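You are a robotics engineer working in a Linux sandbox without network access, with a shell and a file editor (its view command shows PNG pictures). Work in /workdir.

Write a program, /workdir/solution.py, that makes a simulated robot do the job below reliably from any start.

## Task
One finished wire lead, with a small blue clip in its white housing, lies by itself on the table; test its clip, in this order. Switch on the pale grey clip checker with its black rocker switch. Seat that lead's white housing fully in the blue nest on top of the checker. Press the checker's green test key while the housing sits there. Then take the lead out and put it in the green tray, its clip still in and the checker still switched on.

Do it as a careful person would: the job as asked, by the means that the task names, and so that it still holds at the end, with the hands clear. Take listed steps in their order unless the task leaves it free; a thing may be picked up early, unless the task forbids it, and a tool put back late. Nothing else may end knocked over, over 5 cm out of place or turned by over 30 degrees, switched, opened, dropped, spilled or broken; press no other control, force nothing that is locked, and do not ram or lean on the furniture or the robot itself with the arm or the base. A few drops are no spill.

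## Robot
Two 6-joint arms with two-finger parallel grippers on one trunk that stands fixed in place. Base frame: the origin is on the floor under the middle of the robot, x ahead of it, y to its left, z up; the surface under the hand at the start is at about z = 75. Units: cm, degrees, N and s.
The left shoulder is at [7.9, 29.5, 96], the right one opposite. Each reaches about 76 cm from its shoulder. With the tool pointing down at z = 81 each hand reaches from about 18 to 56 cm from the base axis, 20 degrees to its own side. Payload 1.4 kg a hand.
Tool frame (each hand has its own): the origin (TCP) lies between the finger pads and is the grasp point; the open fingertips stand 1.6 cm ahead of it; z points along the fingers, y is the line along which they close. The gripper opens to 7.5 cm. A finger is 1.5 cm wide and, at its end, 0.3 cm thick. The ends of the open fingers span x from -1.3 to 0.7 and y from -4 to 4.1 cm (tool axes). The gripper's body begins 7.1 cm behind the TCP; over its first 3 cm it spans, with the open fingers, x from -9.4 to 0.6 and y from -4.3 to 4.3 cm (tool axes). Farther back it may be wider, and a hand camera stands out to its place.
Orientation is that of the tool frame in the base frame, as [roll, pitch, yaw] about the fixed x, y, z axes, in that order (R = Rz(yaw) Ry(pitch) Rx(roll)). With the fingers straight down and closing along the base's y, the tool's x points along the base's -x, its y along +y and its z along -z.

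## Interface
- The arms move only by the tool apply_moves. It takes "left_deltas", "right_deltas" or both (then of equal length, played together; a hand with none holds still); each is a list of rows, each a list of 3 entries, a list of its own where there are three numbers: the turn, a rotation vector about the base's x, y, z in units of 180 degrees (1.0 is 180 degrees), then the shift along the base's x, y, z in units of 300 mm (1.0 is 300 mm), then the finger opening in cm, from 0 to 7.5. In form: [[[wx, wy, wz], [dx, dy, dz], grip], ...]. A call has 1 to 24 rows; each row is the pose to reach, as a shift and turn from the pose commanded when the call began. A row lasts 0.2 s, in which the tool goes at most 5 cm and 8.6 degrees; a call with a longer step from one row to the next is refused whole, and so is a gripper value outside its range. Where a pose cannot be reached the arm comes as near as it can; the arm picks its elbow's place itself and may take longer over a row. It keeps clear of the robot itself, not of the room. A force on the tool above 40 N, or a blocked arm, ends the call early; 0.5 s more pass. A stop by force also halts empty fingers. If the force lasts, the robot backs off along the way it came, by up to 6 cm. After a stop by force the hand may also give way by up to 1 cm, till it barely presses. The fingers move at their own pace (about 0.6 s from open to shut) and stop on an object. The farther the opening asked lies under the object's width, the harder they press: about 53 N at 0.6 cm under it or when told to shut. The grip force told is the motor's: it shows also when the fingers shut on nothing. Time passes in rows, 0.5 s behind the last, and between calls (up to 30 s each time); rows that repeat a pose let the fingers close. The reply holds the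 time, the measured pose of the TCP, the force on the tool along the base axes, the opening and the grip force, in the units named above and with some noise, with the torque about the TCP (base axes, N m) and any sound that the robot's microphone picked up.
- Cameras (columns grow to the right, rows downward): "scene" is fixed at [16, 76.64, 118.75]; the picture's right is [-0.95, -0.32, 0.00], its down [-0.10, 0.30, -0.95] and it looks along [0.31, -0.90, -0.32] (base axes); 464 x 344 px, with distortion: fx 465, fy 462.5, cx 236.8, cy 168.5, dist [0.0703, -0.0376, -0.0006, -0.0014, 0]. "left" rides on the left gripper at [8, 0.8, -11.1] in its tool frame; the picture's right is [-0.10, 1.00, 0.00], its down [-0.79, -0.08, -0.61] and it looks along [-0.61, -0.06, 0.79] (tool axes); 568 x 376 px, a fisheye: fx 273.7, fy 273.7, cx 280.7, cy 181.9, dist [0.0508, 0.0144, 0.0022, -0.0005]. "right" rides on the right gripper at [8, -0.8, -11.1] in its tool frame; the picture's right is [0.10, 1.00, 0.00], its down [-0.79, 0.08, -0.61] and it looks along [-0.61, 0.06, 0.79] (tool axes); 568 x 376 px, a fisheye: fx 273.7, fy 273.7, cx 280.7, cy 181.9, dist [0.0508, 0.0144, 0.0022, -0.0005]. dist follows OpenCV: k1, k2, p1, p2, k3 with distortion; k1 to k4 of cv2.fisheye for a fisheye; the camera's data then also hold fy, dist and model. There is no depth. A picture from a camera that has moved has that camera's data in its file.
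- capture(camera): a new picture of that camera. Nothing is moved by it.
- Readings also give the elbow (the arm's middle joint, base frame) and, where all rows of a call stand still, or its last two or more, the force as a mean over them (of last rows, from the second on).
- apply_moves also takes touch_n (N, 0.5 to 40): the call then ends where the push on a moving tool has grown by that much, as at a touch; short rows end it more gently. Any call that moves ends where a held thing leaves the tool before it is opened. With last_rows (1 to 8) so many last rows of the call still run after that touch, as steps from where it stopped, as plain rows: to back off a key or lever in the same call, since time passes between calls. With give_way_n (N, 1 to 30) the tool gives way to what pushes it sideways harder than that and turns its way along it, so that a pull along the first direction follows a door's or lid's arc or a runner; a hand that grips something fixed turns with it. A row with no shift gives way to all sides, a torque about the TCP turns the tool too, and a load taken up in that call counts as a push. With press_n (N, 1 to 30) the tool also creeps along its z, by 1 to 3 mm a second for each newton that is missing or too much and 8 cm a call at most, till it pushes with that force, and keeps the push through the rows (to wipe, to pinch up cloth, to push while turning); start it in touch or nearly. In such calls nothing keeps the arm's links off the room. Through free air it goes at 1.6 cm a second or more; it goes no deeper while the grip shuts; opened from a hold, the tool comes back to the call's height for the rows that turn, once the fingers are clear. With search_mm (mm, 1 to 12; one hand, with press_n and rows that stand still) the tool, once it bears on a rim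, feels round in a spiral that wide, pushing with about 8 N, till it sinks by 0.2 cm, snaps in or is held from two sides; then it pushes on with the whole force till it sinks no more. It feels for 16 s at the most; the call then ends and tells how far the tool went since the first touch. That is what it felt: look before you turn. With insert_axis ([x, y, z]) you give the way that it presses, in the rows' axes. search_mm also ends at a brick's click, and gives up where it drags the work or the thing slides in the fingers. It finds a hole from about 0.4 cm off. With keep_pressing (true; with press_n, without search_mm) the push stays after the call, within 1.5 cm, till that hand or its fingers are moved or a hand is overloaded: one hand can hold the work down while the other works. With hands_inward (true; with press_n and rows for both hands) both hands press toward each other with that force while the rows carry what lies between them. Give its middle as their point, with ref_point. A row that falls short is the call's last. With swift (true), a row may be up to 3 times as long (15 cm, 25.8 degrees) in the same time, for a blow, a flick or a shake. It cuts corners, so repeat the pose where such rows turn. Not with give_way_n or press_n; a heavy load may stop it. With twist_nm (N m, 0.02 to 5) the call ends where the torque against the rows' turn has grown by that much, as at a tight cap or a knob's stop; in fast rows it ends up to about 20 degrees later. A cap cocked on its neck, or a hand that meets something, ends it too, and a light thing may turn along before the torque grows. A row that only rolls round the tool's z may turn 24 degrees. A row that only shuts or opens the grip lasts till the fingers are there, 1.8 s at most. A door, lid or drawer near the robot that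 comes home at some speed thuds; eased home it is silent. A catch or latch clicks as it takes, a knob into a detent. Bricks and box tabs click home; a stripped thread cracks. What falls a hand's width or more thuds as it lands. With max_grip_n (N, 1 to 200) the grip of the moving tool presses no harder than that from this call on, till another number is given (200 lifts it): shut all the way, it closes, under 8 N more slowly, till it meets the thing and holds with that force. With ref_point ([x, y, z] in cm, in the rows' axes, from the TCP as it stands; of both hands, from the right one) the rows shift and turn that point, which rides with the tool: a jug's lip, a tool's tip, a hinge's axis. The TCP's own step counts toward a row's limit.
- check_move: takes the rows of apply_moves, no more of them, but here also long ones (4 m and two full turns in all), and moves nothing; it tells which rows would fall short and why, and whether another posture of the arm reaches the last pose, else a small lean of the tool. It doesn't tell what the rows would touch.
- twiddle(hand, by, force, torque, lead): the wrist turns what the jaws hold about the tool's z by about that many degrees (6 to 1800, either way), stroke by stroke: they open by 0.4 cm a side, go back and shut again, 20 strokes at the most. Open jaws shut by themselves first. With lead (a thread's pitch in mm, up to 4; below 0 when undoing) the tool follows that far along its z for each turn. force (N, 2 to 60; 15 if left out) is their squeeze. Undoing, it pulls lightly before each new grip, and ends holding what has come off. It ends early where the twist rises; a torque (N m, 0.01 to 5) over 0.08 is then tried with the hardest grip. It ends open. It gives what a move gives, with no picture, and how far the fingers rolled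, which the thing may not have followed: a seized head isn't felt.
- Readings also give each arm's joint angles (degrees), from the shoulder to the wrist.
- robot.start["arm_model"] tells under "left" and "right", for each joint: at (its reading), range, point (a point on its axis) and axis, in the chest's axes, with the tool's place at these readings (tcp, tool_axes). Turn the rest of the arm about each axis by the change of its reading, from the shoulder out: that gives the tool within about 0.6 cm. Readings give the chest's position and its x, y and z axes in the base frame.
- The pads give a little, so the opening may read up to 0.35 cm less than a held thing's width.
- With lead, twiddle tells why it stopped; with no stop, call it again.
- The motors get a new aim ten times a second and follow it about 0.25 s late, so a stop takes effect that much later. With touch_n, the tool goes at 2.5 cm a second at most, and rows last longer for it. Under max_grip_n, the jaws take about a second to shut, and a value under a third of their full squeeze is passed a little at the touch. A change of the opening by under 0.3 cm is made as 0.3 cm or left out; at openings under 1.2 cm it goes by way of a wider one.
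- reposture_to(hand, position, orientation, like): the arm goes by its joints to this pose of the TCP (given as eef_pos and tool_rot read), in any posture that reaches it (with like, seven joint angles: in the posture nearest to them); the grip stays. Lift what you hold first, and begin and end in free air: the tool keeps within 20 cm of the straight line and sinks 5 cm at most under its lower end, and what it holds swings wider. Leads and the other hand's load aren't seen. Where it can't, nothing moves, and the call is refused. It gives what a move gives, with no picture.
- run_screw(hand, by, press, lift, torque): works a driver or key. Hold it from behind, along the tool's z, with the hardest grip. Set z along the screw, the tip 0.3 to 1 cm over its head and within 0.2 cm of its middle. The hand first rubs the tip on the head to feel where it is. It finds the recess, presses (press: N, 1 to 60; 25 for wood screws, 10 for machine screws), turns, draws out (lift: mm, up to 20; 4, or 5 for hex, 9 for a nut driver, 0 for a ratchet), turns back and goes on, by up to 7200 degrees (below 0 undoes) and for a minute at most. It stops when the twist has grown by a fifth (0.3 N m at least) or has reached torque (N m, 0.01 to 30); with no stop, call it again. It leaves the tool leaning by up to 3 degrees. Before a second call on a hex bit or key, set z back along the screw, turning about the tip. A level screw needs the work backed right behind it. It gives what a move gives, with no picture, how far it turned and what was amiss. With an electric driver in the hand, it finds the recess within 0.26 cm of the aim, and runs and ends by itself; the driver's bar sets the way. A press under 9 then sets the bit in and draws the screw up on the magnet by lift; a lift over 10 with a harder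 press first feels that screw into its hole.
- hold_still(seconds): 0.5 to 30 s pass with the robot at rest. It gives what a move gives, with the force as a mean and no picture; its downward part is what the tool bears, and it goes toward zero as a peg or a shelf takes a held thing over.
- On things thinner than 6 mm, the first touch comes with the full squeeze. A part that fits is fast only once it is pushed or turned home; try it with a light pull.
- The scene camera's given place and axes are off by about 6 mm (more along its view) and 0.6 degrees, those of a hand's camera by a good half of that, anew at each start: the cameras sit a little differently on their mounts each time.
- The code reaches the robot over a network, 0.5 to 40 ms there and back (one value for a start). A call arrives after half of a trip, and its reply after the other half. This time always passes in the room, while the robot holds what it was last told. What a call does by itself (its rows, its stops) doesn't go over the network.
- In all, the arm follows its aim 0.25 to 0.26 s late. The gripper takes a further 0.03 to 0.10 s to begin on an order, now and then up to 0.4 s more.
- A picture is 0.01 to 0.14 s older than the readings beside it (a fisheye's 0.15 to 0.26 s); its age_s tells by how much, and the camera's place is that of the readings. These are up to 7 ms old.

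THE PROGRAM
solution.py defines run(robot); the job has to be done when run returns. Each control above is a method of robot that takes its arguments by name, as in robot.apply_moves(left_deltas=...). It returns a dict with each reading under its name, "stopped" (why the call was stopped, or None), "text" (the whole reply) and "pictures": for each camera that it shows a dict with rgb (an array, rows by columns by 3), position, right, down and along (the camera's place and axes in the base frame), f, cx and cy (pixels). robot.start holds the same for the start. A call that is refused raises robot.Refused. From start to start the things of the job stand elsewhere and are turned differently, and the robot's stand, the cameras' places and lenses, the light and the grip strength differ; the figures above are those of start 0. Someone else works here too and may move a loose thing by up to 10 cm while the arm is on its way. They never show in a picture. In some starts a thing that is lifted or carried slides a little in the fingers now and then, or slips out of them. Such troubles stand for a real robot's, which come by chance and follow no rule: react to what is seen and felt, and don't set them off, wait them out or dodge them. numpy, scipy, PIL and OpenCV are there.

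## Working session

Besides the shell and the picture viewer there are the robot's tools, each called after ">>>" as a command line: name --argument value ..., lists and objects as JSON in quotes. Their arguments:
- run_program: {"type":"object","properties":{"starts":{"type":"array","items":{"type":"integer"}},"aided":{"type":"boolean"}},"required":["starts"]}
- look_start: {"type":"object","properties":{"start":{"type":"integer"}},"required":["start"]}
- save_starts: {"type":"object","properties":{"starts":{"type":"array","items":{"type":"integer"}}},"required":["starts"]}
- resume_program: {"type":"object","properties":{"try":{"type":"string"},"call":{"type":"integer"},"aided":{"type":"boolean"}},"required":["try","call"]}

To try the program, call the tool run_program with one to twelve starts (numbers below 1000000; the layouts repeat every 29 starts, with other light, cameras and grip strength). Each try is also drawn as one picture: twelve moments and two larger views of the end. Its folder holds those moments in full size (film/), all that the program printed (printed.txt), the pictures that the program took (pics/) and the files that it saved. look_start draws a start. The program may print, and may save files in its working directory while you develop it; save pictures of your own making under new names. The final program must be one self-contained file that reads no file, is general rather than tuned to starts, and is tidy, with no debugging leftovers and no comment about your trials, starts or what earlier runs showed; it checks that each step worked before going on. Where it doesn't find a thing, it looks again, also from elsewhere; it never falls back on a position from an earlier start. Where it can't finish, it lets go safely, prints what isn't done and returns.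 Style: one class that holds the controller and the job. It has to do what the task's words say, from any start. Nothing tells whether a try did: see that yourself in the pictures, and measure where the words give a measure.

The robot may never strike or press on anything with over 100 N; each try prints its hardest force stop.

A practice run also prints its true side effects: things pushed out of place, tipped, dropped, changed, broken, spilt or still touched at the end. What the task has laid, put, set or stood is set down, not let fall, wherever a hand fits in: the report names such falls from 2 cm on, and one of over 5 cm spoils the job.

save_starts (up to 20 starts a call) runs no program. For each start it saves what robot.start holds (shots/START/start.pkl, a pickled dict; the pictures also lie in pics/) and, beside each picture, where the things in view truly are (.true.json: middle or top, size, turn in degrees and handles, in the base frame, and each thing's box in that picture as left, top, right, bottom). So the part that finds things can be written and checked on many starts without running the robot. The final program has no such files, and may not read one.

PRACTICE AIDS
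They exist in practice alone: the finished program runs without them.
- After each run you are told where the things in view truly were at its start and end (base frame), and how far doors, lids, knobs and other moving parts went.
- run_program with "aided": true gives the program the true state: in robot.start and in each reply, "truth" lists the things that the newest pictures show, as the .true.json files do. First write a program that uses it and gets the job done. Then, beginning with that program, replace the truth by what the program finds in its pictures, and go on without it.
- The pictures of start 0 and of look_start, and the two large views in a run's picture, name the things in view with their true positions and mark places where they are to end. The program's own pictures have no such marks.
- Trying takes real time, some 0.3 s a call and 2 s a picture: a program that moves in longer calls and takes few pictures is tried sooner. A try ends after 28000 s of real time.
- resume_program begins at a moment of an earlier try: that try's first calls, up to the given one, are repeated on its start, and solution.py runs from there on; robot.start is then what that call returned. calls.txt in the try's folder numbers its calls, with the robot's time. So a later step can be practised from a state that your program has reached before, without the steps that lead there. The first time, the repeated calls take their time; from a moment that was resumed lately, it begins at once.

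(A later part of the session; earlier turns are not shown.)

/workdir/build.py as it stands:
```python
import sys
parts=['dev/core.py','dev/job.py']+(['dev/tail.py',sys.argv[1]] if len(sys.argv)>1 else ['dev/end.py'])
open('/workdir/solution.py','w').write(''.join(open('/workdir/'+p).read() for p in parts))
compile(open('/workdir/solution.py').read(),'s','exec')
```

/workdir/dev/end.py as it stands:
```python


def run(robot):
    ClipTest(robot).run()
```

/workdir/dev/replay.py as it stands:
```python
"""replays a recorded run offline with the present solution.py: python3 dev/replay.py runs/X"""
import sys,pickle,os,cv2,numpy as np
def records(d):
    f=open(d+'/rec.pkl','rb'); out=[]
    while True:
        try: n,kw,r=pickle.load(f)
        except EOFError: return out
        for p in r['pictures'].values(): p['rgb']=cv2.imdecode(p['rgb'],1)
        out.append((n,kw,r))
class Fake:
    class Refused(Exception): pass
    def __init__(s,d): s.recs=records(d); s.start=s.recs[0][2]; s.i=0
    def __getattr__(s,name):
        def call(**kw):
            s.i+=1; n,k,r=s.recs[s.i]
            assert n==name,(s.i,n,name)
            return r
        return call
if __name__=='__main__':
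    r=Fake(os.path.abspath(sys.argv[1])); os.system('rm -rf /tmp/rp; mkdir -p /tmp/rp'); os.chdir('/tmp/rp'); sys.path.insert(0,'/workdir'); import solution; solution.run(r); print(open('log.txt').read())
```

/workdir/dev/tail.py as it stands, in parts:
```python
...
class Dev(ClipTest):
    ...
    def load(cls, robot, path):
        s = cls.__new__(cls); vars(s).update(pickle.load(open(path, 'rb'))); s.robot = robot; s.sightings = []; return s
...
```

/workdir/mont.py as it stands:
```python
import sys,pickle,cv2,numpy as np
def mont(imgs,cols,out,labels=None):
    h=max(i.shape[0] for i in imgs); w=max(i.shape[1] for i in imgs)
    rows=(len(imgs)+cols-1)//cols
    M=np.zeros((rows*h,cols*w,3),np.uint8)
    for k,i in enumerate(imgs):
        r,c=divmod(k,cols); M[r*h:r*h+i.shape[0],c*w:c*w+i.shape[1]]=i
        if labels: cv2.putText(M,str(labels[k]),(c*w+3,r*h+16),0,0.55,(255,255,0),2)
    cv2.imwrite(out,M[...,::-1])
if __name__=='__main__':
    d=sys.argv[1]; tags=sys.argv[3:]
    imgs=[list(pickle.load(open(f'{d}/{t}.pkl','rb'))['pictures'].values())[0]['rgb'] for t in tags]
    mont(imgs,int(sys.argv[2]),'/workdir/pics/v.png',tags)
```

```bash
cd /workdir && sed -n 270,529p dev/job.py; cat dev/tail.py
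```

```text
    def meeting_place(self, giver, taker, grip):
        """A pose of the housing in free air at which both arms have room."""
        def room(housing):
            tools = {giver.name: housing @ inverse(giver.held), taker.name: housing @ grip}
            if min(place(housing, WIRE_END)[2], *map(lowest, tools.values())) < TABLE + 9:
                return -1
            return min(min(self.room(arm, tools[arm.name], tools[arm.name] @ pose(-9 * Z)),
                           2 * arm.side * place(tools[arm.name], -WRIST_TO_TCP)[1]) for arm in self.arms)

        places = (pose((x, 0, TABLE + height), turn(2, yaw) @ turn(1, pitch) @ turn(0, roll)) for height, yaw, pitch, x, roll
                  in product((16, 26), range(0, 360, 30), (70, 50, 30, 0), (42, 36), range(0, 360, 20)))
        best = max(places, key=lambda housing: min(room(housing), 14))
        if room(best) < 3:
            raise RuntimeError("the hands cannot meet")
        return best

    # ------------------------------------------------------------ steps

    def survey(self):
        left, right = self.arms
        self.sightings = []
        for arm in self.arms:
            arm.offsets, arm.shift = np.zeros(6), np.zeros(3)
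        self.search("checker", self.sight_checker, left)
        self.calibrate(left)
        self.tray = self.search("green tray", find_tray, left)
        self.calibrate(right)
        self.surveyed = True

    def press(self, arm, spot, force):
        """Presses a spot of the checker with the shut fingertips and reads the lamps."""
        options = [(each, grip_at(spot, facing(tilt, -each.side * yaw)))
                   for each in (arm, self.other(arm)) for tilt in (48, 55, 62) for yaw in (0, 15)]
        arm, grip = max(options, key=lambda option: min(self.room(option[0], self.checker @ option[1]), 12))

        def above(height, back=0):
            return self.checker @ shifted(grip, (-back, 0, height))

        self.go(arm, above(6, 4))
        self.check_checker(arm)
        self.set_grip(arm, 0.0)
        self.slide(arm, above(2.2))
        self.check_checker(arm)
        self.settle(arm, above(0.7), 0.15)
        self.push(arm, FINGERTIP, (above(-0.1), 0 * Z, 3), (above(-0.3), -force * Z, 3), (above(-0.3), -force * Z, 2))
        self.push(arm, FINGERTIP, (above(-0.1), 0 * Z, 2), (above(1.5), 0 * Z, 2))
        self.slide(arm, above(6, 4))
        self.lit = lit_lamps(self.check_checker(arm), self.checker)

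    def switch_on(self):
        self.press(self.arms[1], ROCKER_AT + (0, -0.65, 0.67), 4)
        if "power" not in self.lit:
            raise RuntimeError("the power lamp stays dark")

    def pick_up(self):
        """Takes the lead by its nose; before the test, with the hand that is to pass it to the one at the nest."""
        likely = self.nest_arms()[0] if self.tested else self.other(self.nest_arms()[0])
        self.lead = self.search("lead", self.sight_lead, likely, self.lead)
        if self.free_place is None:
            self.free_place = level(self.lead @ pose((NOSE + WIRE_END) / 2), TABLE - TRAY_FLOOR)
        arm, grip = self.picking(likely)

        def above(height):
            return shifted(level(self.lead) @ grip, height * Z)

        def sight(table):
            lead = fit_lying_housing(self.look(arm), [self.lead], table, 24, range(-20, 21, 5))
            if lead is None:
                raise RuntimeError("the lead is no longer where it was")
            self.lead = lead

        self.go(arm, above(6))
        self.set_grip(arm, AJAR)
        sight(TABLE)
        self.slide(arm, above(2))
        sight(TABLE)
        for _ in range(3):
            self.settle(arm, above(0.6), 0.15)
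            self.push(arm, FINGERTIP, (above(-0.3), -0.5 * Z, 4), (above(-0.3), -1.5 * Z, 2))
            sight(place(self.tool(arm), FINGERTIP)[2])
            miss = place(inverse(level(self.lead)) @ self.tool(arm), FINGERTIP) - place(grip, FINGERTIP)
            if abs(miss[0]) < 0.2 and abs(miss[1]) < 0.4:
                break
        self.grasp(arm, self.lead)
        self.slide(arm, above(8))

    def hand_over(self, giver):
        taker, grip = self.other(giver), second_grip(giver.held)
        self.go(giver, self.meeting_place(giver, taker, grip) @ inverse(giver.held))
        housing = expected = self.tool(giver) @ giver.held
        self.set_grip(taker, AJAR)
        self.travel(taker, housing @ grip @ pose(-9 * Z))
        for back in (4, 1.5):
            self.slide(taker, housing @ grip @ pose(-back * Z))
            housing = self.sight_held(self.look(taker), pose(housing[:3, 3], expected[:3, :3]), 24)
        self.settle(taker, housing @ grip, 0.12)
        self.grasp(taker, housing)
        self.release(giver)
        self.back_off(giver, 8)

    def seat(self, arm):
        """Leans the housing on a corner of its nose, feels that into a corner of the mouth, then rights it."""
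        signs = np.array([1, arm.side, 1])

        def tool(corner, lean):
            return self.checker @ entering(arm.side, np.array(corner), lean) @ inverse(arm.held)

        def push(*stages):
            self.push(arm, place(arm.held, NOSE), *[(tool(corner, lean), self.checker[:3, :3] @ (signs * force), rows)
                                                    for corner, lean, force, rows in stages])
            return signs * place(inverse(self.checker) @ self.tool(arm) @ arm.held, signs * HOUSING) - (*MOUTH, 0)

        self.go(arm, tool((-2, -0.25, 6), 1))
        self.check_held(self.check_checker(arm))
        self.slide(arm, tool((-0.6, -0.25, 1.8), 1))
        self.check_held(self.check_checker(arm))
        self.settle(arm, tool((-0.6, -0.25, 0.5), 1), 0.13)
        x, y, z = push(((-0.6, -0.25, -0.2), 1, (0, 0, 0), 3), ((-0.6, -0.25, -0.2), 1, (0, 0, -1), 1),
                       ((0.4, -0.25, -0.3), 1, (0.5, 0, -1.5), 7))
        x, y, z = push(((x, y, z), 1, (0.3, 0, -1.5), 1), ((x, 0.25, z - 0.2), 1, (0.3, 2.5, -1.5), 5),
                       ((x, 0.15, z - 0.5), 0, (0.5, 1.5, -2), 6))
        if z < -0.7:
            home = (x - 0.05, np.clip(y, -0.1, 0), -NEST_DEPTH)
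            x, y, z = push((home, 0, (0, 0, -3), 3), (home, 0, (0, 0, -6), 3), (home, 0, (0, 0, -6), 1), (home, 0, (0, 0, -0.5), 2))
        if z > 0.4 - NEST_DEPTH:
            push(((x, y, z), 0, (0, 0, 0), 2), ((x, y, 2), 0, (0, 0, 0), 5))
            raise RuntimeError("the housing did not enter the nest")
        self.release(arm)
        self.seated = True
        self.back_off(arm, 7)

    def test(self):
        for _ in range(2):
            self.press(self.nest_arms()[0], KEY_TOP, 6)
            if "pass" in self.lit:
                self.tested = True
                return
        self.take_out()
        raise RuntimeError("the pass lamp stays dark")

    def take_out(self):
        """Lifts the lead out of the nest. A far tray calls for a grip on the nose, so the farther arm does it then."""
        arms, grip = self.nest_arms(), SEATED @ rear_grip() @ pose((-0.1, 0, -0.05))
        arm = arms[0] if self.laying(arms[0], inverse(rear_grip()), self.tray).cost <= EASY_LAYING else arms[-1]

        def above(height, back=0):
            return self.checker @ shifted(grip, (-back, 0, height))

        self.go(arm, above(5, 5))
        self.set_grip(arm, AJAR)
        self.seated = nest_is_filled(self.check_checker(arm), self.checker)
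        if not self.seated:
            raise RuntimeError("the housing is no longer in the nest")
        self.slide(arm, above(2.5, 1.5))
        self.check_checker(arm)
        self.slide(arm, above(0.7))
        self.settle(arm, above(0), 0.15)
        self.grasp(arm, self.checker @ SEATED)
        self.slide(arm, shifted(self.tool(arm), 2.5 * Z), 0.5)
        self.seated = False
        self.slide(arm, above(5, 5))
        view = self.check_checker(arm)
        self.lit = lit_lamps(view, self.checker)
        self.check_held(view)

    def lay_down(self, arm, low, laid):
        """Slides the nose to its place, feels for the ground and lets go just over it."""
        self.settle(arm, low, 0.3)
        self.push(arm, place(arm.held, NOSE), (shifted(low, -0.3 * Z), 0 * Z, 1), (shifted(laid, 0.4 * Z), 0 * Z, 4),
                  (shifted(laid, -0.1 * Z), -Z / 2, 3))
        self.slide(arm, shifted(self.tool(arm), 0.3 * Z))
        self.release(arm)
        self.slide(arm, shifted(low, 4 * Z))

    def set_aside(self, arm):
        """Lays the lead back on the table where it was first found."""
        way = self.laying(arm, arm.held, self.free_place).way
        if way is None:
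            return self.hand_over(arm)
        self.go(arm, self.free_place @ way[0])
        self.lay_down(arm, *self.free_place @ way[1:])

    def put_in_tray(self, arm):
        self.tray = self.search("green tray", find_tray, arm, self.tray)
        own = self.laying(arm, arm.held, self.tray)
        if own.cost > EASY_LAYING and self.laying(self.other(arm), inverse(second_grip(arm.held)), self.tray).cost < own.cost:
            return self.hand_over(arm)
        if own.way is None:
            raise RuntimeError("the green tray is out of reach")
        self.go(arm, self.tray @ own.way[0])
        tray = fit_tray(self.look(arm), self.tray)
        if tray is None:
            raise RuntimeError("the green tray is no longer where it was")
        self.lay_down(arm, *tray @ own.way[1:])
        self.tray = self.search("lead in the green tray", find_filled_tray, arm, tray)
        self.in_tray = True

    def advance(self):
        """Takes the step that the state of the job calls for."""
        arm = first(arm for arm in self.arms if arm.held is not None)
        if arm is None:
            if not self.surveyed:
                self.survey()
            elif "power" not in self.lit:
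                self.switch_on()
            elif not self.seated:
                self.pick_up()
            elif not self.tested:
                self.test()
            else:
                self.take_out()
        elif arm.opening < EDGEWISE or not self.surveyed:  # after a slip the fingers may have caught the wire
            self.set_aside(arm)
        elif self.tested:
            self.put_in_tray(arm)
        elif on_nose(arm.held):
            self.hand_over(arm)
        elif self.can_seat(arm, arm.held):
            self.seat(arm)
        else:  # the latch faces the wrong way, and setting the lead down from this grip turns it over
            self.set_aside(arm)

    def withdraw(self, arm):
        if not arm.parked:
            if lowest(self.tool(arm)) < TABLE + 8:
                self.slide(arm, shifted(self.tool(arm), 3 * Z))
            self.back_off(arm, 5)

    def attempt(self, step, *arguments):
        """Whether a step went through."""
        try:
            step(*arguments)
        except (RuntimeError, ValueError, self.robot.Refused) as trouble:
            print("Trouble:", trouble)
            return False
        return True

    def undone(self):
        steps = {"switch the checker on": "power" in self.lit, "seat the housing": self.seated or self.tested,
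                 "get a pass from the test key": self.tested, "put the lead in the green tray": self.in_tray}
        return [step for step, done in steps.items() if not done]

    def run(self):
        troubles = 0
        for _ in range(MOST_STEPS):
            if not self.attempt(self.advance):
                troubles += 1
                self.surveyed &= troubles % 3 > 0
                for step, arm in product((self.withdraw, self.park), self.arms):
                    self.attempt(step, arm)
            if not self.undone() or troubles == MOST_TROUBLES:
                break
        for arm in self.arms * 2:
            if arm.held is not None:
                self.attempt(self.set_aside, arm)
        for arm in self.arms:
            self.attempt(self.park, arm)
        if self.undone():
            print("Not done:", "; ".join(self.undone()))


# ================================================================ dev only
import sys, pickle, time, traceback, os
np.set_printoptions(precision=2, suppress=True, linewidth=220)
class Tee:
    def __init__(s): s.f = open('log.txt', 'w')
    def write(s, t): s.f.write(t); s.f.flush()
    def flush(s): pass
class Rec:
    """records all calls"""
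    def __init__(s, robot):
        s.r = robot; s.start = robot.start; s.Refused = robot.Refused; s.n = 0; s.npic = 0; s.f = open('rec.pkl', 'wb'); s.truth = {}; s.last = dict(robot.start)
        s.keep('start', {}, robot.start)
    def keep(s, name, kw, rep):
        d = dict(rep); d.pop('arm_model', None) if name != 'start' else 0
        d['pictures'] = {k: {**p, 'rgb': cv2.imencode('.png', np.asarray(p['rgb']))[1]} for k, p in rep.get('pictures', {}).items()}
        pickle.dump((name, kw, d), s.f); s.f.flush(); s.last.update(rep)
        for t in rep.get('truth') or []: s.truth[t['name']] = t
    def __getattr__(s, name):
        def call(**kw):
            rep = getattr(s.r, name)(**kw); s.n += 1; s.keep(name, kw, rep)
            if rep.get('stopped'): print('STOPPED', s.n, rep['text'])
            return rep
        return call
FITS = []
def _overlay(v, in_camera, edges, masked, label, size=150):
    e, p, n = draw_outline(v, in_camera, edges, masked)
    if not len(p): p = v.middle[None]
    c = (p.min(0) + p.max(0)) / 2; w = max((p.max(0) - p.min(0)).max() * 1.2 + 25, 60); z = 2 * size / w
    M = np.array([[z, 0, size - c[0] * z], [0, z, size - c[1] * z]])
    o = cv2.warpAffine(((v.linear / np.percentile(v.linear, 99.7)).clip(0, 1) ** (1 / 2.4) * 255).astype(np.uint8), M, (2 * size, 2 * size), flags=cv2.INTER_CUBIC)
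    for a in p * z + M[:, 2]: cv2.circle(o, tuple((a * 16).astype(int)), 16, (255, 0, 255), -1, cv2.LINE_AA, 4)
    cv2.putText(o, label, (3, 14), 0, 0.45, (255, 255, 0), 1)
    return o
_fit_outline = fit_outline
def fit_outline(v, to_camera, shape, guess, spread, reaches, prior=None, masked=True):
    fit = _fit_outline(v, to_camera, shape, guess, spread, reaches, prior, masked)
    os.makedirs('fits', exist_ok=True)
    cv2.imwrite(f'fits/{len(FITS):03d}.png', _overlay(v, to_camera @ fit.pose, shape, masked, f'{len(FITS)} c{getattr(v, "call", 0)} {v.arm.name[0]} {fit.share:.2f}')[..., ::-1]); FITS.append(1)
    return fit
def P(T): return f'{T[:3, 3]} {Rotation.from_matrix(T[:3, :3]).as_euler("xyz", degrees=True).round(1)}'
class Dev(ClipTest):
    def log(s, *a): print(f'[{s.robot.n} {s.robot.last["clock"]:.0f}s f{len(FITS)}]', *a)
    def look(s, arm):
        v = super().look(arm); v.call = s.robot.n; return v
    def advance(s):
        s.save(f'{s.robot.n + s.base:03d}', quiet=True); return super().advance()
    base = 0
    def true(s, name):
        t = s.robot.truth.get(name); return t and (t.get('centre', t.get('top')), t.get('yaw'), t.get('tilt'), t.get('now'))
    def save(s, tag, quiet=False):
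        st = {k: v for k, v in vars(s).items() if k not in ('robot', 'sightings')}
        pickle.dump(st, open(f'state_{tag}.pkl', 'wb')); quiet or s.log('SAVED', tag)
    @classmethod
    def load(cls, robot, path):
        s = cls.__new__(cls); vars(s).update(pickle.load(open(path, 'rb'))); s.robot = robot; s.sightings = []; return s
def _wrap(name):
    f = getattr(ClipTest, name)
    def g(s, *a, **k):
        r = f(s, *a, **k); note(s, name, a, r); return r
    setattr(Dev, name, g)
def note(s, name, a, r):
    arm = a[0] if a and hasattr(a[0], 'q') else None; lead = s.true('finished wire lead') or ''
    if name == 'settle': s.log('  settled', (s.tool(arm) @ pose(FINGERTIP))[:3, 3] - (a[1] @ pose(FINGERTIP))[:3, 3])
    elif name == 'push':
        at = place(inverse(s.checker) @ s.tool(arm), a[1]); s.log('  pushed', at if abs(at[:2]).max() < 7 else place(s.tool(arm), a[1]), s.robot.last[arm.name + '_ft_force'])
    elif name == 'check_checker': s.log('  checker', P(s.checker))
    elif name == 'sight_held': s.log('  held', difference(a[1], r), lead)
    elif name == 'search': s.log('  found', a[0], P(r) if isinstance(r, np.ndarray) else r if isinstance(r, np.bool_) else '')
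    elif name == 'grasp': s.log('  grasped', arm.name, arm.opening, place(inverse(arm.held), FINGERTIP), lead)
    elif name == 'laying': s.log('  laying', arm.name, np.round(r.cost), r.way and P(r.way[-1] @ a[1]))
    elif name == 'meeting_place': s.log('  meeting_place', P(r))
    elif name == 'picking': s.log('  picking', r[0].name, P(r[1]))
    elif name == 'calibrate': s.log('  calibrated', arm.name, arm.offsets, arm.shift, arm.mount[:3, 3], round(arm.mount_share, 2), abs(s.solve_calibration()[18:]).max().round(1))
    else: s.log(name.upper(), s.lit, lead)
for _n in 'settle push check_checker sight_held search grasp laying meeting_place picking calibrate survey switch_on pick_up hand_over seat test take_out put_in_tray set_aside withdraw'.split(): _wrap(_n)
def run(robot):
    out = sys.stdout; sys.stdout = Tee(); t = time.time()
    try: experiment(Rec(robot))
    except Exception:
        traceback.print_exc(file=sys.stdout); print(traceback.format_exc()[-400:], file=out)
    print('real time', round(time.time() - t)); sys.stdout = out
```

```bash
cd /workdir && python3 build.py && cut -c1-200 runs/024_start7/log.txt | sed -n 1,140p; cat dist.py
```

```text
[5 9s f7]   found checker 
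[17 38s f12]   calibrated left [ 0.   -0.16  0.37 -1.34  1.42  1.91] [-0.   -0.    0.15] [  8.04   0.83 -10.97] 0.98 1.7
[19 44s f13]   found green tray [37.94 15.9  76.25] [ 0.  0. 70.]
[34 86s f18]   calibrated right [-1.69 -0.66  0.18  0.89 -2.5   1.02] [ 0.13  0.06 -0.42] [  8.41  -0.83 -11.46] 0.93 3.0
[34 86s f18] SURVEY set() ([39.2, -8.0, 75.4], -90.0, 90, None)
[36 91s f19]   checker [63.2  -0.98 80.9 ] [-0.1  0.  -1.1]
[39 95s f20]   checker [63.15 -0.89 80.99] [-0.4 -0.  -1. ]
[40 96s f20]   settled [-0.08 -0.01 -0.07]
[41 98s f20]   pushed [-4.04 -0.38 -1.4 ] [0.2, 0.1, 4.4]
[42 99s f20]   pushed [-4.02 -0.42  0.07] [-3.6, -2.6, -1.4]
[44 102s f21]   checker [63.04 -0.66 81.07] [-0.1 -0.  -0.6]
[44 102s f21] SWITCH_ON {'power'} ([39.2, -8.0, 75.4], -90.0, 90, None)
[46 105s f22]   found lead [38.86 -8.34 75.39] [0.  0.  6.3]
[46 105s f22]   picking right [0.62 0.   1.28] [180.  10. 180.]
[53 113s f24]   settled [ 0.02  0.04 -0.06]
[54 115s f24]   pushed [39.55 -7.99 75.03] [-3.3, -1.4, 7.1]
[56 116s f25]   grasped right 0.96 [ 0.2   0.   -0.37] ([39.2, -8.0, 75.4], -90.0, 90, None)
[57 119s f25] PICK_UP {'power'} ([39.2, -8.0, 83.0], -90.0, 89, None)
INJ pick_up slid
[57 119s f25]   meeting_place [42.  0. 91.] [ 20.  70. -60.]
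[62 133s f26]   held [-0.32 -0.33  0.35  0.56  0.07 -0.19] ([41.5, 0.3, 91.0], -169.0, 25, None)
[64 135s f27]   held [-0.01  0.03  0.11  0.49  0.09 -0.55] ([41.5, 0.3, 91.0], -169.0, 25, None)
[70 140s f27]   settled [-0.09 -0.04 -0.04]
[71 141s f27]   grasped left 0.99 [-0.32  0.    0.26] ([41.5, 0.3, 91.0], -169.0, 25, None)
[73 145s f27] HAND_OVER {'power'} ([41.5, 0.3, 91.0], -169.0, 25, None)
INJ hand_over slid
[76 154s f28]   checker [62.88 -0.86 80.94] [-0.5  0.2 -0.5]
[76 154s f29]   held [-0.36 -0.02 -0.09 -0.09  0.04 -0.11] ([60.7, 0.0, 88.5], -89.0, 10, None)
[78 156s f30]   checker [62.99 -0.66 81.05] [-0.4 -0.  -0.1]
[78 156s f31]   held [-0.   -0.01  0.04 -0.18  0.37 -0.44] ([61.8, -0.6, 83.8], -89.0, 10, None)
[86 162s f31]   settled [ 0.01 -0.05  0.13]
[87 165s f31]   pushed [ 0.2  -0.28 -0.23] [-9.2, 3.5, 4.0]
[88 168s f31]   pushed [ 0.15  0.18 -0.8 ] [-3.9, 1.0, 5.3]
[89 170s f31]   pushed [ 0.14  0.02 -0.65] [4.6, -4.3, 0.6]
[90 172s f31]   pushed [-0.53  0.41 -0.16] [2.7, -1.4, 0.0]
Trouble: the housing did not enter the nest
[92 176s f31] WITHDRAW {'power'} ([56.0, 1.6, 82.1], -89.0, 6, None)
[92 176s f31] WITHDRAW {'power'} ([56.0, 1.6, 82.1], -89.0, 6, None)
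[93 180s f31]   laying left 0.0 [ 6.24  1.67 -0.32] [180.    0.    8.7]
[97 190s f31]   settled [-0.03  0.1  -0.16]
[98 192s f31]   pushed [39.6  -5.82 76.02] [-1.4, -0.1, 4.1]
[101 196s f31] SET_ASIDE {'power'} ([38.3, -5.4, 75.6], 105.0, 88, None)
[105 206s f34]   found lead [39.21 -5.21 75.4 ] [180.    0.   18.2]
[105 206s f34]   picking right [0.62 0.   1.28] [180.  10. 180.]
[117 219s f38]   settled [-0.27 -0.22  0.57]
[118 220s f38]   pushed [38.79 -5.58 76.1 ] [-2.2, -1.8, 10.3]
[122 223s f40]   settled [-0.04 -0.06 -0.09]
[123 225s f40]   pushed [37.91 -5.93 75.27] [0.6, -0.2, 1.0]
[132 231s f42]   settled [-0.26 -0.17  0.  ]
[133 233s f42]   pushed [38.63 -5.35 75.73] [-2.9, -1.1, 7.7]
[135 234s f44]   grasped right 0.96 [0.56 0.   0.4 ] ([38.2, -5.4, 75.5], 103.0, 89, None)
[136 237s f44] PICK_UP {'power'} ([38.1, -5.7, 83.4], 105.0, 90, None)
[136 237s f44]   meeting_place [42.  0. 91.] [-160.   70.  -60.]
[141 251s f45]   held [ 0.44  0.25  0.09  0.28 -0.18  1.28] ([41.6, 0.4, 90.1], 16.0, 20, None)
[143 252s f46]   held [-0.01 -0.01  0.02  0.02 -0.21  0.2 ] ([41.6, 0.4, 90.1], 16.0, 20, None)
[146 255s f46]   settled [ 0.07  0.03 -0.05]
[147 256s f46]   grasped left 0.99 [-0.3   0.   -0.22] ([41.7, 0.4, 90.0], 15.0, 20, None)
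[149 260s f46] HAND_OVER {'power'} ([41.6, 0.4, 90.1], 14.0, 20, None)
[149 260s f46]   laying left 5.0 [ 6.29  1.45 -0.22] [ 0.5  5.  19.4]
[153 274s f46]   settled [-0.07  0.08 -0.15]
[154 276s f46]   pushed [39.74 -6.05 76.01] [-1.3, 2.2, 4.8]
[157 280s f46] SET_ASIDE {'power'} ([38.5, -6.1, 75.4], -64.0, 91, None)
[161 290s f47]   found lead [38.69 -6.27 75.4 ] [ 0.   0.  24.8]
[161 290s f47]   picking right [0.62 0.   1.28] [180.  10. 180.]
[173 302s f49]   settled [-0.12 -0.07  1.04]
[174 304s f49]   pushed [38.95 -6.09 76.44] [-0.6, -0.3, 12.7]
[179 308s f50]   settled [-0.06 -0.01 -0.11]
[180 309s f50]   pushed [38.04 -6.69 75.78] [0.2, -0.7, 2.2]
[183 311s f51]   settled [ 0.03 -0.01 -0.01]
[184 313s f51]   pushed [38.31 -6.4  75.61] [-1.2, -1.3, 3.4]
[186 314s f52]   grasped right 0.99 [-0.1   0.   -0.39] ([38.5, -6.2, 75.4], -62.0, 90, None)
[187 317s f52] PICK_UP {'power'} ([38.8, -6.0, 83.3], -64.0, 90, None)
[187 317s f52]   meeting_place [42.  0. 91.] [ 20.  70. -60.]
[192 331s f53]   held [ 0.52 -0.32  0.04  0.42  0.09 -0.05] ([41.7, 0.2, 90.1], -169.0, 21, None)
[194 333s f54]   held [ 0.03 -0.    0.25  0.31  0.05 -0.72] ([41.7, 0.2, 90.0], -169.0, 21, None)
[197 335s f54]   settled [-0.02  0.02 -0.03]
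Trouble: the fingers missed the housing
[200 345s f54] WITHDRAW {'power'} ([41.6, 0.2, 90.0], -169.0, 21, None)
[201 346s f54] WITHDRAW {'power'} ([42.2, -4.3, 92.1], -169.0, 21, None)
[203 356s f54]   meeting_place [42.  0. 91.] [ 20.  70. -60.]
[207 369s f55]   held [ 0.57 -0.16  0.26  0.66  0.17 -0.94] ([42.0, 0.1, 90.5], -169.0, 21, None)
[209 370s f56]   held [ 0.03 -0.03  0.15  0.37  0.06 -0.77] ([42.0, 0.1, 90.5], -169.0, 21, None)
[214 375s f56]   settled [-0.01 -0.   -0.05]
Trouble: the fingers missed the housing
[217 384s f56] WITHDRAW {'power'} ([42.0, 0.2, 90.5], -169.0, 21, None)
[218 386s f56] WITHDRAW {'power'} ([42.4, -4.0, 92.6], -168.0, 21, None)
[220 396s f56]   laying right 12.0 [ 6.46 -0.11 -0.09] [-14.9   1.4   5.2]
[222 401s f56]   settled [-0.11  0.08 -0.13]
[223 403s f56]   pushed [40.03 -7.43 76.  ] [3.0, 2.7, 5.6]
[226 407s f56] SET_ASIDE {'power'} ([38.8, -7.9, 75.4], -79.0, 91, None)
[233 422s f66]   found checker 
[245 450s f71]   calibrated left [-0.   -0.47  0.65 -1.49  1.56  2.02] [-0.   -0.    0.21] [  8.04   0.83 -10.97] 0.98 2.4
[247 455s f72]   found green tray [38.03 15.94 76.29] [ 0.   0.  70.9]
[263 497s f77]   calibrated right [-1.46  0.17  0.09  0.5  -2.46  0.65] [0.11 0.03 0.1 ] [  8.41  -0.83 -11.46] 0.93 2.4
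[263 497s f77] SURVEY {'power'} ([38.8, -7.9, 75.4], -79.0, 91, None)
[265 502s f78]   found lead [38.99 -8.07 75.39] [ 0.   0.  14.7]
[265 502s f78]   picking right [0.62 0.   1.28] [180.  10. 180.]
[277 513s f80]   settled [-0.25 -0.03  0.21]
[278 514s f80]   pushed [38.94 -8.11 75.69] [-1.1, 0.0, 8.8]
[280 516s f81]   grasped right 0.96 [ 0.5   0.   -0.39] ([38.9, -8.1, 75.4], -77.0, 90, None)
[281 518s f81] PICK_UP {'power'} ([38.5, -8.2, 83.4], -76.0, 90, None)
[281 518s f81]   meeting_place [42.  0. 91.] [ 20.  70. -60.]
[286 532s f82]   held [ 0.42  0.02  0.02  0.3   0.1  -0.19] ([41.9, 0.2, 90.1], -169.0, 20, None)
[288 534s f83]   held [-0.04  0.    0.1   0.23  0.06 -0.25] ([41.9, 0.2, 90.1], -169.0, 20, None)
[291 536s f83]   settled [ 0.04  0.05 -0.06]
[292 538s f83]   grasped left 0.96 [-0.3   0.    0.19] ([41.9, 0.2, 90.0], -169.0, 20, None)
[294 542s f83] HAND_OVER {'power'} ([41.9, 0.2, 90.0], -169.0, 20, None)
[297 551s f84]   checker [54.53  6.18 81.  ] [-0.4  0.   6.2]
[297 551s f85]   held [ 0.03 -0.04 -0.17  0.17  0.01 -0.14] ([52.1, 6.1, 87.6], -82.0, 11, None)
[299 553s f86]   checker [54.75  6.32 81.13] [-0.6 -0.2  6.4]
[299 553s f87]   held [ 0.01 -0.03 -0.04  0.02  0.08 -0.11] ([53.5, 6.2, 83.6], -82.0, 11, None)
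[301 555s f87]   settled [-0.02 -0.01  0.09]
[302 557s f87]   pushed [ 0.19 -0.19 -0.21] [-7.2, 2.3, 2.8]
[303 560s f87]   pushed [ 0.05  0.2  -1.43] [4.3, -3.1, 1.5]
[304 562s f87]   pushed [-0.07 -0.11 -1.35] [2.4, -0.5, 0.5]
[306 566s f87] SEAT {'power'} ([54.2, 6.3, 80.6], -84.0, 0, None)
[308 568s f88]   checker [54.49  6.14 81.  ] [-0.1  0.2  6.2]
[311 571s f89]   checker [54.57  6.34 81.05] [-0.4  0.3  6.1]
[316 575s f89]   settled [ 0.06  0.02 -0.12]
[317 578s f89]   pushed [-3.95 -3.29 -1.17] [-2.5, 1.3, 6.7]
[318 579s f89]   pushed [-3.72 -3.19  0.55] [-2.2, 1.8, -1.9]
[320 581s f90]   checker [54.47  6.16 81.05] [-0.1  0.2  6.1]
[320 581s f90] TEST {'pass', 'power'} ([54.2, 6.3, 80.6], -84.0, 0, None)
[320 581s f90]   laying left 5.0 [ 6.29 -1.45 -0.2 ] [179.5   5.  -19.4]
[323 585s f91]   checker [54.52  6.34 81.02] [-0.3  0.1  6.4]
[325 586s f92]   checker [54.56  6.4  81.05] [-0.3  0.1  6.5]
[329 590s f92]   settled [ 0.03 -0.01  0.02]
[330 592s f92]   grasped left 0.99 [-0.48  0.    0.28] ([54.2, 6.3, 80.6], -83.0, 2, None)
[333 596s f93]   checker [54.42  6.2  81.04] [-0.4  0.1  6.4]
[333 596s f94]   held [-0.08 -0.06  0.33 -0.06 -0.02 -0.73] ([49.2, 5.8, 85.4], -83.0, 1, None)
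[333 596s f94] TAKE_OUT {'power'} ([49.2, 5.8, 85.4], -83.0, 1, None)
INJ take_out slid
[335 599s f95]   found green tray [38.09 15.65 76.17] [ 0.   0.  70.5]
[335 599s f95]   laying left 0.0 [ 6.29 -1.45 -0.5 ] [180.    0.  -19.3]
[338 606s f96]   settled [-0.18  0.03 -0.2 ]
[339 608s f96]   pushed [42.02 22.06 75.89] [-2.0, 1.7, 3.9]
[344 618s f97]   found lead in the green tray [38.15 15.61 76.12] [ 0.   0.  70.3]
[344 618s f97] PUT_IN_TRAY {'power'} ([40.6, 20.9, 75.8], 142.0, 90, None)
[345 620s f97] END True
real time 1375
import sys,glob,pickle,numpy as np
for d in sorted(glob.glob(f'/workdir/runs/{sys.argv[1]}_*'),key=lambda s:int(s.split('start')[-1])):
    f=open(d+'/rec.pkl','rb'); last={}; out=[]; n=0; grasped=False
    while True:
        try: name,kw,rep=pickle.load(f)
        except EOFError: break
        if any(0.7<rep.get(h+'_gripper_width',7)<1.3 for h in('left','right')): grasped=True
        for t in rep.get('truth') or []:
            k=t['name']; p=np.array(t.get('centre',t.get('top')))
            if k not in('finished wire lead','pass tray','rework tray','clip checker') or (k=='finished wire lead' and grasped): continue
            if k in last and np.linalg.norm(p-last[k])>0.25: out.append(f'{k}@{n}:{(p-last[k]).round(1)}')
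            last[k]=p
        n+=1
    print(d.split('_')[-1],out)
```

```bash
cd /workdir && cat tr.py; python3 dist.py 024 | cut -c1-400; python3 - <<'E'
import pickle,numpy as np
f=open('runs/024_start7/rec.pkl','rb');n=0
while n<97:
    name,kw,rep=pickle.load(f)
    if n>=86:
        t={x['name']:x for x in rep.get('truth') or []}
        print(n,name,rep.get('left_eef_pos'),rep.get('left_tool_rot'),rep.get('left_ft_force'),rep.get('left_gripper_width'),[(k[:8],t[k].get('centre',t[k].get('top')),t[k].get('yaw'),t[k].get('tilt')) for k in('finished wire lead','clip checker') if k in t])
    n+=1
E
cut -c1-200 runs/024_start2/log.txt | sed -n 10,60p
```

```text
"""tr.py RUNDIR a b: truth of lead in the green tray's frame for calls a..b (aided runs)"""
import sys,pickle,numpy as np
f=open(sys.argv[1]+'/rec.pkl','rb'); a,b=int(sys.argv[2]),int(sys.argv[3]); n=0; T={}
while True:
    try: name,kw,rep=pickle.load(f)
    except EOFError: break
    for t in rep.get('truth') or []: T[t['name']]=t
    if a<=n<=b:
        l,t=T['finished wire lead'],T['pass tray']; y=np.radians(t['yaw']); d=np.array(l['centre'])-t['centre']
        print(n,name,np.round([d[0]*np.cos(y)+d[1]*np.sin(y),-d[0]*np.sin(y)+d[1]*np.cos(y),d[2]],1),l['centre'],l['yaw'],l.get('tilt'),t['centre'],rep.get('left_gripper_width'),rep.get('right_gripper_width'))
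    n+=1
start0 []
start1 []
start2 []
start3 ['pass tray@143:[-0.1  0.3  0. ]']
start4 []
start5 ['pass tray@179:[ 0.2 -0.3  0. ]', 'pass tray@181:[-0.2 -0.2  0. ]']
start6 []
start7 ['clip checker@90:[-0.4  0.4  0.1]', 'clip checker@91:[-0.8  0.6  0.2]', 'clip checker@92:[-4.8  0.9  0.1]', 'rework tray@92:[-3.3  0.1  0. ]', 'rework tray@93:[-1.6  0.1  0. ]', 'clip checker@94:[-2.1  4.6 -0.4]', 'rework tray@135:[-0.2  0.7  0. ]', 'rework tray@280:[-0.1  1.   0. ]']
start8 []
start9 ['rework tray@62:[ 0.3 -0.1  0. ]']
start21 []
start24 []
86 apply_moves [61.89, 0.19, 84.02] [-165.2, 57.3, -167.8] [1.2, -0.4, 0.8] 0.99 [('finished', [62.0, -0.4, 82.7], -88.0, 11), ('clip che', [61.5, -3.5, 77.8], -90.0, 0)]
87 apply_moves [62.6, 0.14, 83.04] [-165.8, 56.9, -168.5] [-9.2, 3.5, 4.0] 0.99 [('finished', [62.6, -0.5, 81.8], -89.0, 11), ('clip che', [61.5, -3.5, 77.8], -90.0, 0)]
88 apply_moves [62.32, 0.14, 82.37] [176.8, 64.9, 175.5] [-3.9, 1.0, 5.3] 0.99 [('finished', [62.5, -0.3, 81.3], -90.0, 13), ('clip che', [61.5, -3.5, 77.8], -90.0, 0)]
89 apply_moves [62.29, -0.02, 82.52] [176.2, 65.5, 175.0] [4.6, -4.3, 0.6] 0.99 [('finished', [62.5, -0.3, 81.3], -90.0, 13), ('clip che', [61.5, -3.5, 77.8], -90.0, 0)]
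90 apply_moves [61.72, 0.34, 83.06] [175.1, 62.5, 173.8] [2.7, -1.4, 0.0] 0.99 [('finished', [61.8, 0.2, 81.6], -90.0, 10), ('clip che', [61.1, -3.1, 77.9], -86.0, 1)]
91 apply_moves [60.78, 0.85, 83.4] [172.6, 59.1, 171.4] [3.9, -2.7, -0.3] 0.99 [('finished', [60.9, 0.7, 81.9], -90.0, 7), ('clip che', [60.3, -2.5, 78.1], -83.0, 3)]
92 apply_moves [55.89, 1.54, 83.55] [170.8, 56.4, 170.6] [6.9, -3.1, -0.3] 0.99 [('finished', [56.0, 1.6, 82.1], -89.0, 6), ('clip che', [55.5, -1.6, 78.2], -83.0, 4)]
93 apply_moves [27.6, 32.19, 98.01] [-178.4, -1.0, 178.7] [4.9, -0.4, 1.0] 0.99 [('finished', [26.5, 32.2, 96.8], -89.0, 53)]
94 apply_moves [39.68, 1.72, 84.31] [176.5, -18.0, 38.3] [-3.7, 5.1, 0.4] 0.99 [('finished', [40.6, 2.6, 83.7], 130.0, 74), ('clip che', [53.4, 3.0, 77.8], -84.0, 0)]
95 apply_moves [36.2, -6.06, 80.95] [-178.4, -21.9, 13.0] [-1.5, 4.4, 0.0] 0.99 [('finished', [37.5, -5.6, 80.3], 106.0, 78), ('clip che', [53.4, 3.0, 77.8], -84.0, 0)]
96 apply_moves [36.12, -5.84, 76.75] [-177.8, -21.7, 13.0] [-1.9, 2.5, 2.4] 0.99 [('finished', [37.4, -5.4, 76.2], 106.0, 78), ('clip che', [53.4, 3.0, 77.8], -84.0, 0)]
[42 101s f21]   pushed [-3.92 -0.22  0.21] [3.3, 2.0, -4.6]
[44 103s f22]   checker [61.54 -1.56 80.97] [ 0.1  0.5 -1.6]
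[44 103s f22] SWITCH_ON {'power'} ([39.2, -8.0, 75.4], -90.0, 90, None)
[46 107s f23]   found lead [37.5  -8.82 75.39] [0. 0. 0.]
[46 107s f23]   picking right [0.62 0.   1.28] [180.  10. 180.]
[52 114s f25]   settled [-0.03  0.   -0.03]
[53 116s f25]   pushed [37.94 -8.69 74.97] [-1.1, -0.5, 5.8]
[56 118s f26]   settled [-0.05  0.07 -0.08]
[57 119s f26]   pushed [38.24 -8.61 74.97] [0.0, 1.5, 5.2]
[59 121s f27]   grasped right 0.94 [ 0.35  0.   -0.37] ([39.2, -8.0, 75.4], -90.0, 90, None)
[60 124s f27] PICK_UP {'power'} ([39.0, -8.1, 83.0], -90.0, 89, None)
[60 124s f27]   meeting_place [36.  0. 91.] [-20.  70. -90.]
[65 137s f28]   held [ 0.   -0.22  0.23  0.36  0.09 -0.27] ([37.0, 0.7, 90.7], -160.0, 20, None)
INJ sight_held slip
Trouble: the housing slipped out of the fingers
[69 144s f28] WITHDRAW {'power'} ([36.3, 4.6, 75.7], -179.0, 90, None)
[70 146s f28] WITHDRAW {'power'} ([36.3, 4.6, 75.7], -179.0, 90, None)
[72 155s f28]   laying right 46.0 [ 5.55 -0.79 -0.5 ] [ 0.   0.  -1.7]
[74 161s f28]   settled [-0.05  0.01 -0.01]
[75 163s f28]   pushed [37.88 -8.87 75.36] [-0.5, 0.4, 3.6]
[78 167s f28] SET_ASIDE {'power'} ([36.3, 4.6, 75.7], -179.0, 90, None)
[82 172s f38]   found lead [ 66.75 -29.82  75.4 ] [  0.    0.  -22.6]
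[82 172s f38]   picking right [0.17 0.   1.2 ] [180.  40. 180.]
Trouble: the lead is no longer where it was
[84 177s f40] WITHDRAW {'power'} ([36.3, 4.6, 75.7], -179.0, 90, None)
[86 180s f40] WITHDRAW {'power'} ([36.3, 4.6, 75.7], -179.0, 90, None)
[93 193s f54]   found lead [ 67.65 -28.83  75.4 ] [  0.    0.  -71.2]
Trouble: the lead lies out of reach
[93 193s f54] WITHDRAW {'power'} ([36.3, 4.6, 75.7], -179.0, 90, None)
[94 196s f54] WITHDRAW {'power'} ([36.3, 4.6, 75.7], -179.0, 90, None)
[99 206s f59]   found checker 
[111 235s f64]   calibrated left [-0.   -0.27 -0.03  0.6   1.88 -0.34] [-0.   -0.   -0.15] [  7.84   0.56 -10.79] 0.98 2.2
[113 241s f65]   found green tray [46.97 15.16 76.26] [ 0.   0.  27.8]
[132 298s f79]   calibrated right [-2.08 -0.37 -0.37  6.37 -0.91 -1.25] [ 0.23  0.16 -0.84] [  8.06  -0.72 -11.25] 0.93 3.8
[132 298s f79] SURVEY {'power'} ([36.3, 4.6, 75.7], -179.0, 90, None)
[138 309s f92]   found lead [ 68.09 -29.85  75.41] [ 0.   0.  26.4]
[138 309s f92]   picking right [0.17 0.   1.2 ] [180.  40. 180.]
Trouble: the lead is no longer where it was
[140 313s f94] WITHDRAW {'power'} ([36.3, 4.6, 75.7], -179.0, 90, None)
[142 317s f94] WITHDRAW {'power'} ([36.3, 4.6, 75.7], -179.0, 90, None)
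[145 324s f101]   found lead [ 66.56 -26.55  75.39] [180.    0.  137.5]
[145 324s f101]   picking right [ 1.83 -0.    1.2 ] [180.  40.  -0.]
Trouble: the lead is no longer where it was
[147 328s f103] WITHDRAW {'power'} ([36.3, 4.6, 75.7], -179.0, 90, None)
[149 331s f103] WITHDRAW {'power'} ([36.3, 4.6, 75.7], -179.0, 90, None)
[158 346s f117]   found lead [ 66.53 -29.72  75.4 ] [  0.    0.  -22.3]
[158 346s f117]   picking right [0.17 0.   1.2 ] [180.  40. 180.]
Trouble: the lead is no longer where it was
[160 351s f119] WITHDRAW {'power'} ([36.3, 4.6, 75.7], -179.0, 90, None)
[162 355s f119] WITHDRAW {'power'} ([36.3, 4.6, 75.7], -179.0, 90, None)
[167 365s f124]   found checker 
```

```bash
cd /workdir && cat pv.py fits.py; ls runs/024_start2/pics | head -40 | tr '\n' ' '; python3 fits.py runs/024_start2 6 28:40
```

```text
"""pv.py rundir cols [a:b ...] : montage of the captured pictures"""
import sys; sys.path.insert(0,'/workdir/dev')
from replay import records
from mont import mont
import numpy as np
r=records(sys.argv[1]); pics=[(i,k,p['rgb']) for i,(n,kw,x) in enumerate(r) if n=='capture' for k,p in x['pictures'].items()]
sel=[]
for a in sys.argv[3:]:
    lo,_,hi=a.partition(':'); sel+=pics[int(lo or 0):int(hi) if hi else None] if _ else [p for p in pics if p[0]==int(lo)]
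sel=sel or pics
mont([((p[2]/255.)**.8*255).astype(np.uint8) for p in sel],int(sys.argv[2]),'/workdir/pics/p.png',[f'{p[0]} {p[1]}' for p in sel])
import sys,glob,cv2
from mont import mont
d=sys.argv[1]; fs=sorted(glob.glob(d+'/fits/*.png'))
sel=[]
for a in sys.argv[3:]:
    lo,_,hi=a.partition(':'); sel+=fs[int(lo or 0):int(hi) if hi else None] if _ else [fs[int(lo)]]
mont([cv2.imread(f)[...,::-1] for f in sel or fs],int(sys.argv[2]),'/workdir/pics/v.png')
000_left.json 000_left.png 000_right.json 000_right.png 000_scene.json 000_scene.png 003_left.json 003_left.png 006_left.json 006_left.png 009_left.json 009_left.png 013_left.json 013_left.png 016_left.json 016_left.png 020_left.json 020_left.png 023_left.json 023_left.png 026_left.json 026_left.png 030_right.json 030_right.png 034_right.json 034_right.png 038_right.json 038_right.png 042_right.json 042_right.png 046_right.json 046_right.png 049_right.json 049_right.png 052_right.json 052_right.png 059_right.json 059_right.png 061_right.json 061_right.png 
```

View /workdir/pics/v.png

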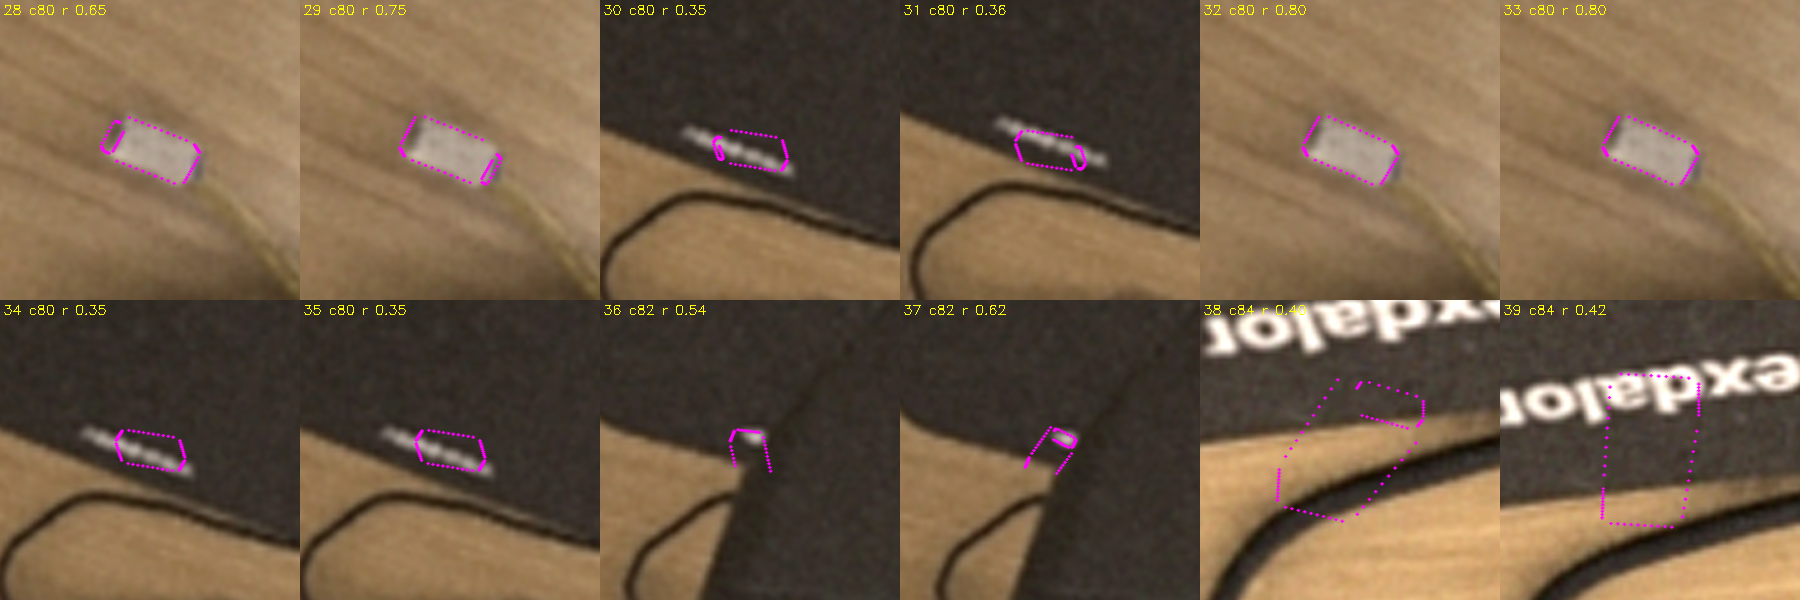

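```bash
cd /workdir && cat dev/t_lying2.py; cat dev/replay.py; cat dev/util.py; ls runs | tr '\n' ' ' | sed 's/_start/:/g' | cut -c1-1500
```

```text
import sys; sys.path.insert(0,'/workdir/dev')
from util import *
from multiprocessing import Pool
S=pickle.load(open('/tmp/lying.pkl','rb'))
def one(s):
    kind,run,call,v,g=s; t=time.time()
    if kind=='tray': return kind,run,call,'up' if find_filled_tray(v) is not None else 'none',0
    h=fit_lying_housing(v,[g],TABLE,24,range(-20,21,5)) if 'near' in kind else fit_lying_housing(v,list(spot_housings(v)),TABLE,5,range(-40,41,5))
    if h is None: return kind,run,call,'none',0
    d=difference(level(g),level(h))
    return kind,run,call,('up' if h[2,2]>0 else 'down')+('' if (np.linalg.norm(d[:2])<1.5 and abs(d[5])<20) else ' WRONG'),time.time()-t
if __name__=='__main__':
    from collections import Counter
    R=Pool(2).map(one,S); print(Counter((r[0],r[3]) for r in R), max(r[4] for r in R)); print([r[:4] for r in R if r[3] not in('up','down')])
"""replays a recorded run offline with the present solution.py: python3 dev/replay.py runs/X"""
import sys,pickle,os,cv2,numpy as np
def records(d):
    f=open(d+'/rec.pkl','rb'); out=[]
    while True:
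        try: n,kw,r=pickle.load(f)
        except EOFError: return out
        for p in r['pictures'].values(): p['rgb']=cv2.imdecode(p['rgb'],1)
        out.append((n,kw,r))
class Fake:
    class Refused(Exception): pass
    def __init__(s,d): s.recs=records(d); s.start=s.recs[0][2]; s.i=0
    def __getattr__(s,name):
        def call(**kw):
            s.i+=1; n,k,r=s.recs[s.i]
            assert n==name,(s.i,n,name)
            return r
        return call
if __name__=='__main__':
    r=Fake(os.path.abspath(sys.argv[1])); os.system('rm -rf /tmp/rp; mkdir -p /tmp/rp'); os.chdir('/tmp/rp'); sys.path.insert(0,'/workdir'); import solution; solution.run(r); print(open('log.txt').read())
import sys,pickle,json,glob,time; sys.path[:0]=['/workdir','/workdir/dev']
from core import *
from mont import mont
np.set_printoptions(precision=2,suppress=True,linewidth=220)
def pview(r,h,start):
    arm=read_arm(start,h); arm.q=backward(arm,read_tool(r,h)); arm.opening=r[h+'_gripper_width']
    return read_view(r['pictures'][h],arm)
def rgb(v): return (v.linear**(1/2.2)*255).clip(0,255).astype(np.uint8)
def overlay(v,in_camera,edges,size=200,zoom=None,masked=True,label=None):
    e,p,n=draw_outline(v,in_camera,edges,masked)
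    if not len(p): return cv2.resize(rgb(v),(size*2,size*2))
    c=(p.min(0)+p.max(0))/2; w=max((p.max(0)-p.min(0)).max()*1.2+10,40); z=zoom or 2*size/w
    M=np.array([[z,0,size-c[0]*z],[0,z,size-c[1]*z]])
    o=cv2.warpAffine(((v.linear/np.percentile(v.linear,99.5)).clip(0,1)**(1/2.4)*255).astype(np.uint8),M,(2*size,2*size),flags=cv2.INTER_CUBIC)
    for a in p*z+M[:,2]: cv2.circle(o,tuple((a*16).astype(int)),20,(255,0,255),-1,cv2.LINE_AA,4)
    if label: cv2.putText(o,label,(3,14),0,0.45,(255,255,0),1)
    return o
from replay import records
import copy
def views(run,state):
    """all captured views of a run with the calibration of a saved state"""
    st=pickle.load(open(state,'rb')); arms={a.name:a for a in st['arms']}; out={}; last={}
    for i,(n,kw,r) in enumerate(records(run)):
        if 'left_eef_pos' in r: last=r
        if n=='capture':
            h=kw['camera']; a=arms[h]; a.q=read_joints(a,last); a.opening=last[h+'_gripper_width']
            v=read_view(r['pictures'][h],a); v.truth={t['name']:t for t in r.get('truth') or []}; v.reply=last; v.tools={k:tool_pose(b,read_joints(b,last)) for k,b in arms.items()}; out[i]=v
    return st,out
def P(T): return f'{T[:3, 3]} {Rotation.from_matrix(T[:3, :3]).as_euler("xyz", degrees=True).round(1)}'
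003:2 004:2 005:17 006:17 007:17 007:46 008:17 009:17 010:17 011:17 012:17 013:17 014:17 015:17 016:17 017:0 017:4 017:5 018:1 018:10 018:11 018:12 018:13 018:3 018:6 018:7 018:8 018:9 019:14 019:15 019:16 019:18 019:19 019:20 019:21 019:22 019:23 019:24 019:25 019:26 020:1003 020:123456 020:20455 020:222222 020:31337 020:345678 020:48211 020:500001 020:50500 020:654321 020:77777 020:999998 021:2 021:27 021:28 022:2 022:28 023:0 023:15 023:21 023:22 023:24 023:3 024:0 024:1 024:2 024:21 024:24 024:3 024:4 024:5 024:6 024:7 024:8 024:9 
```

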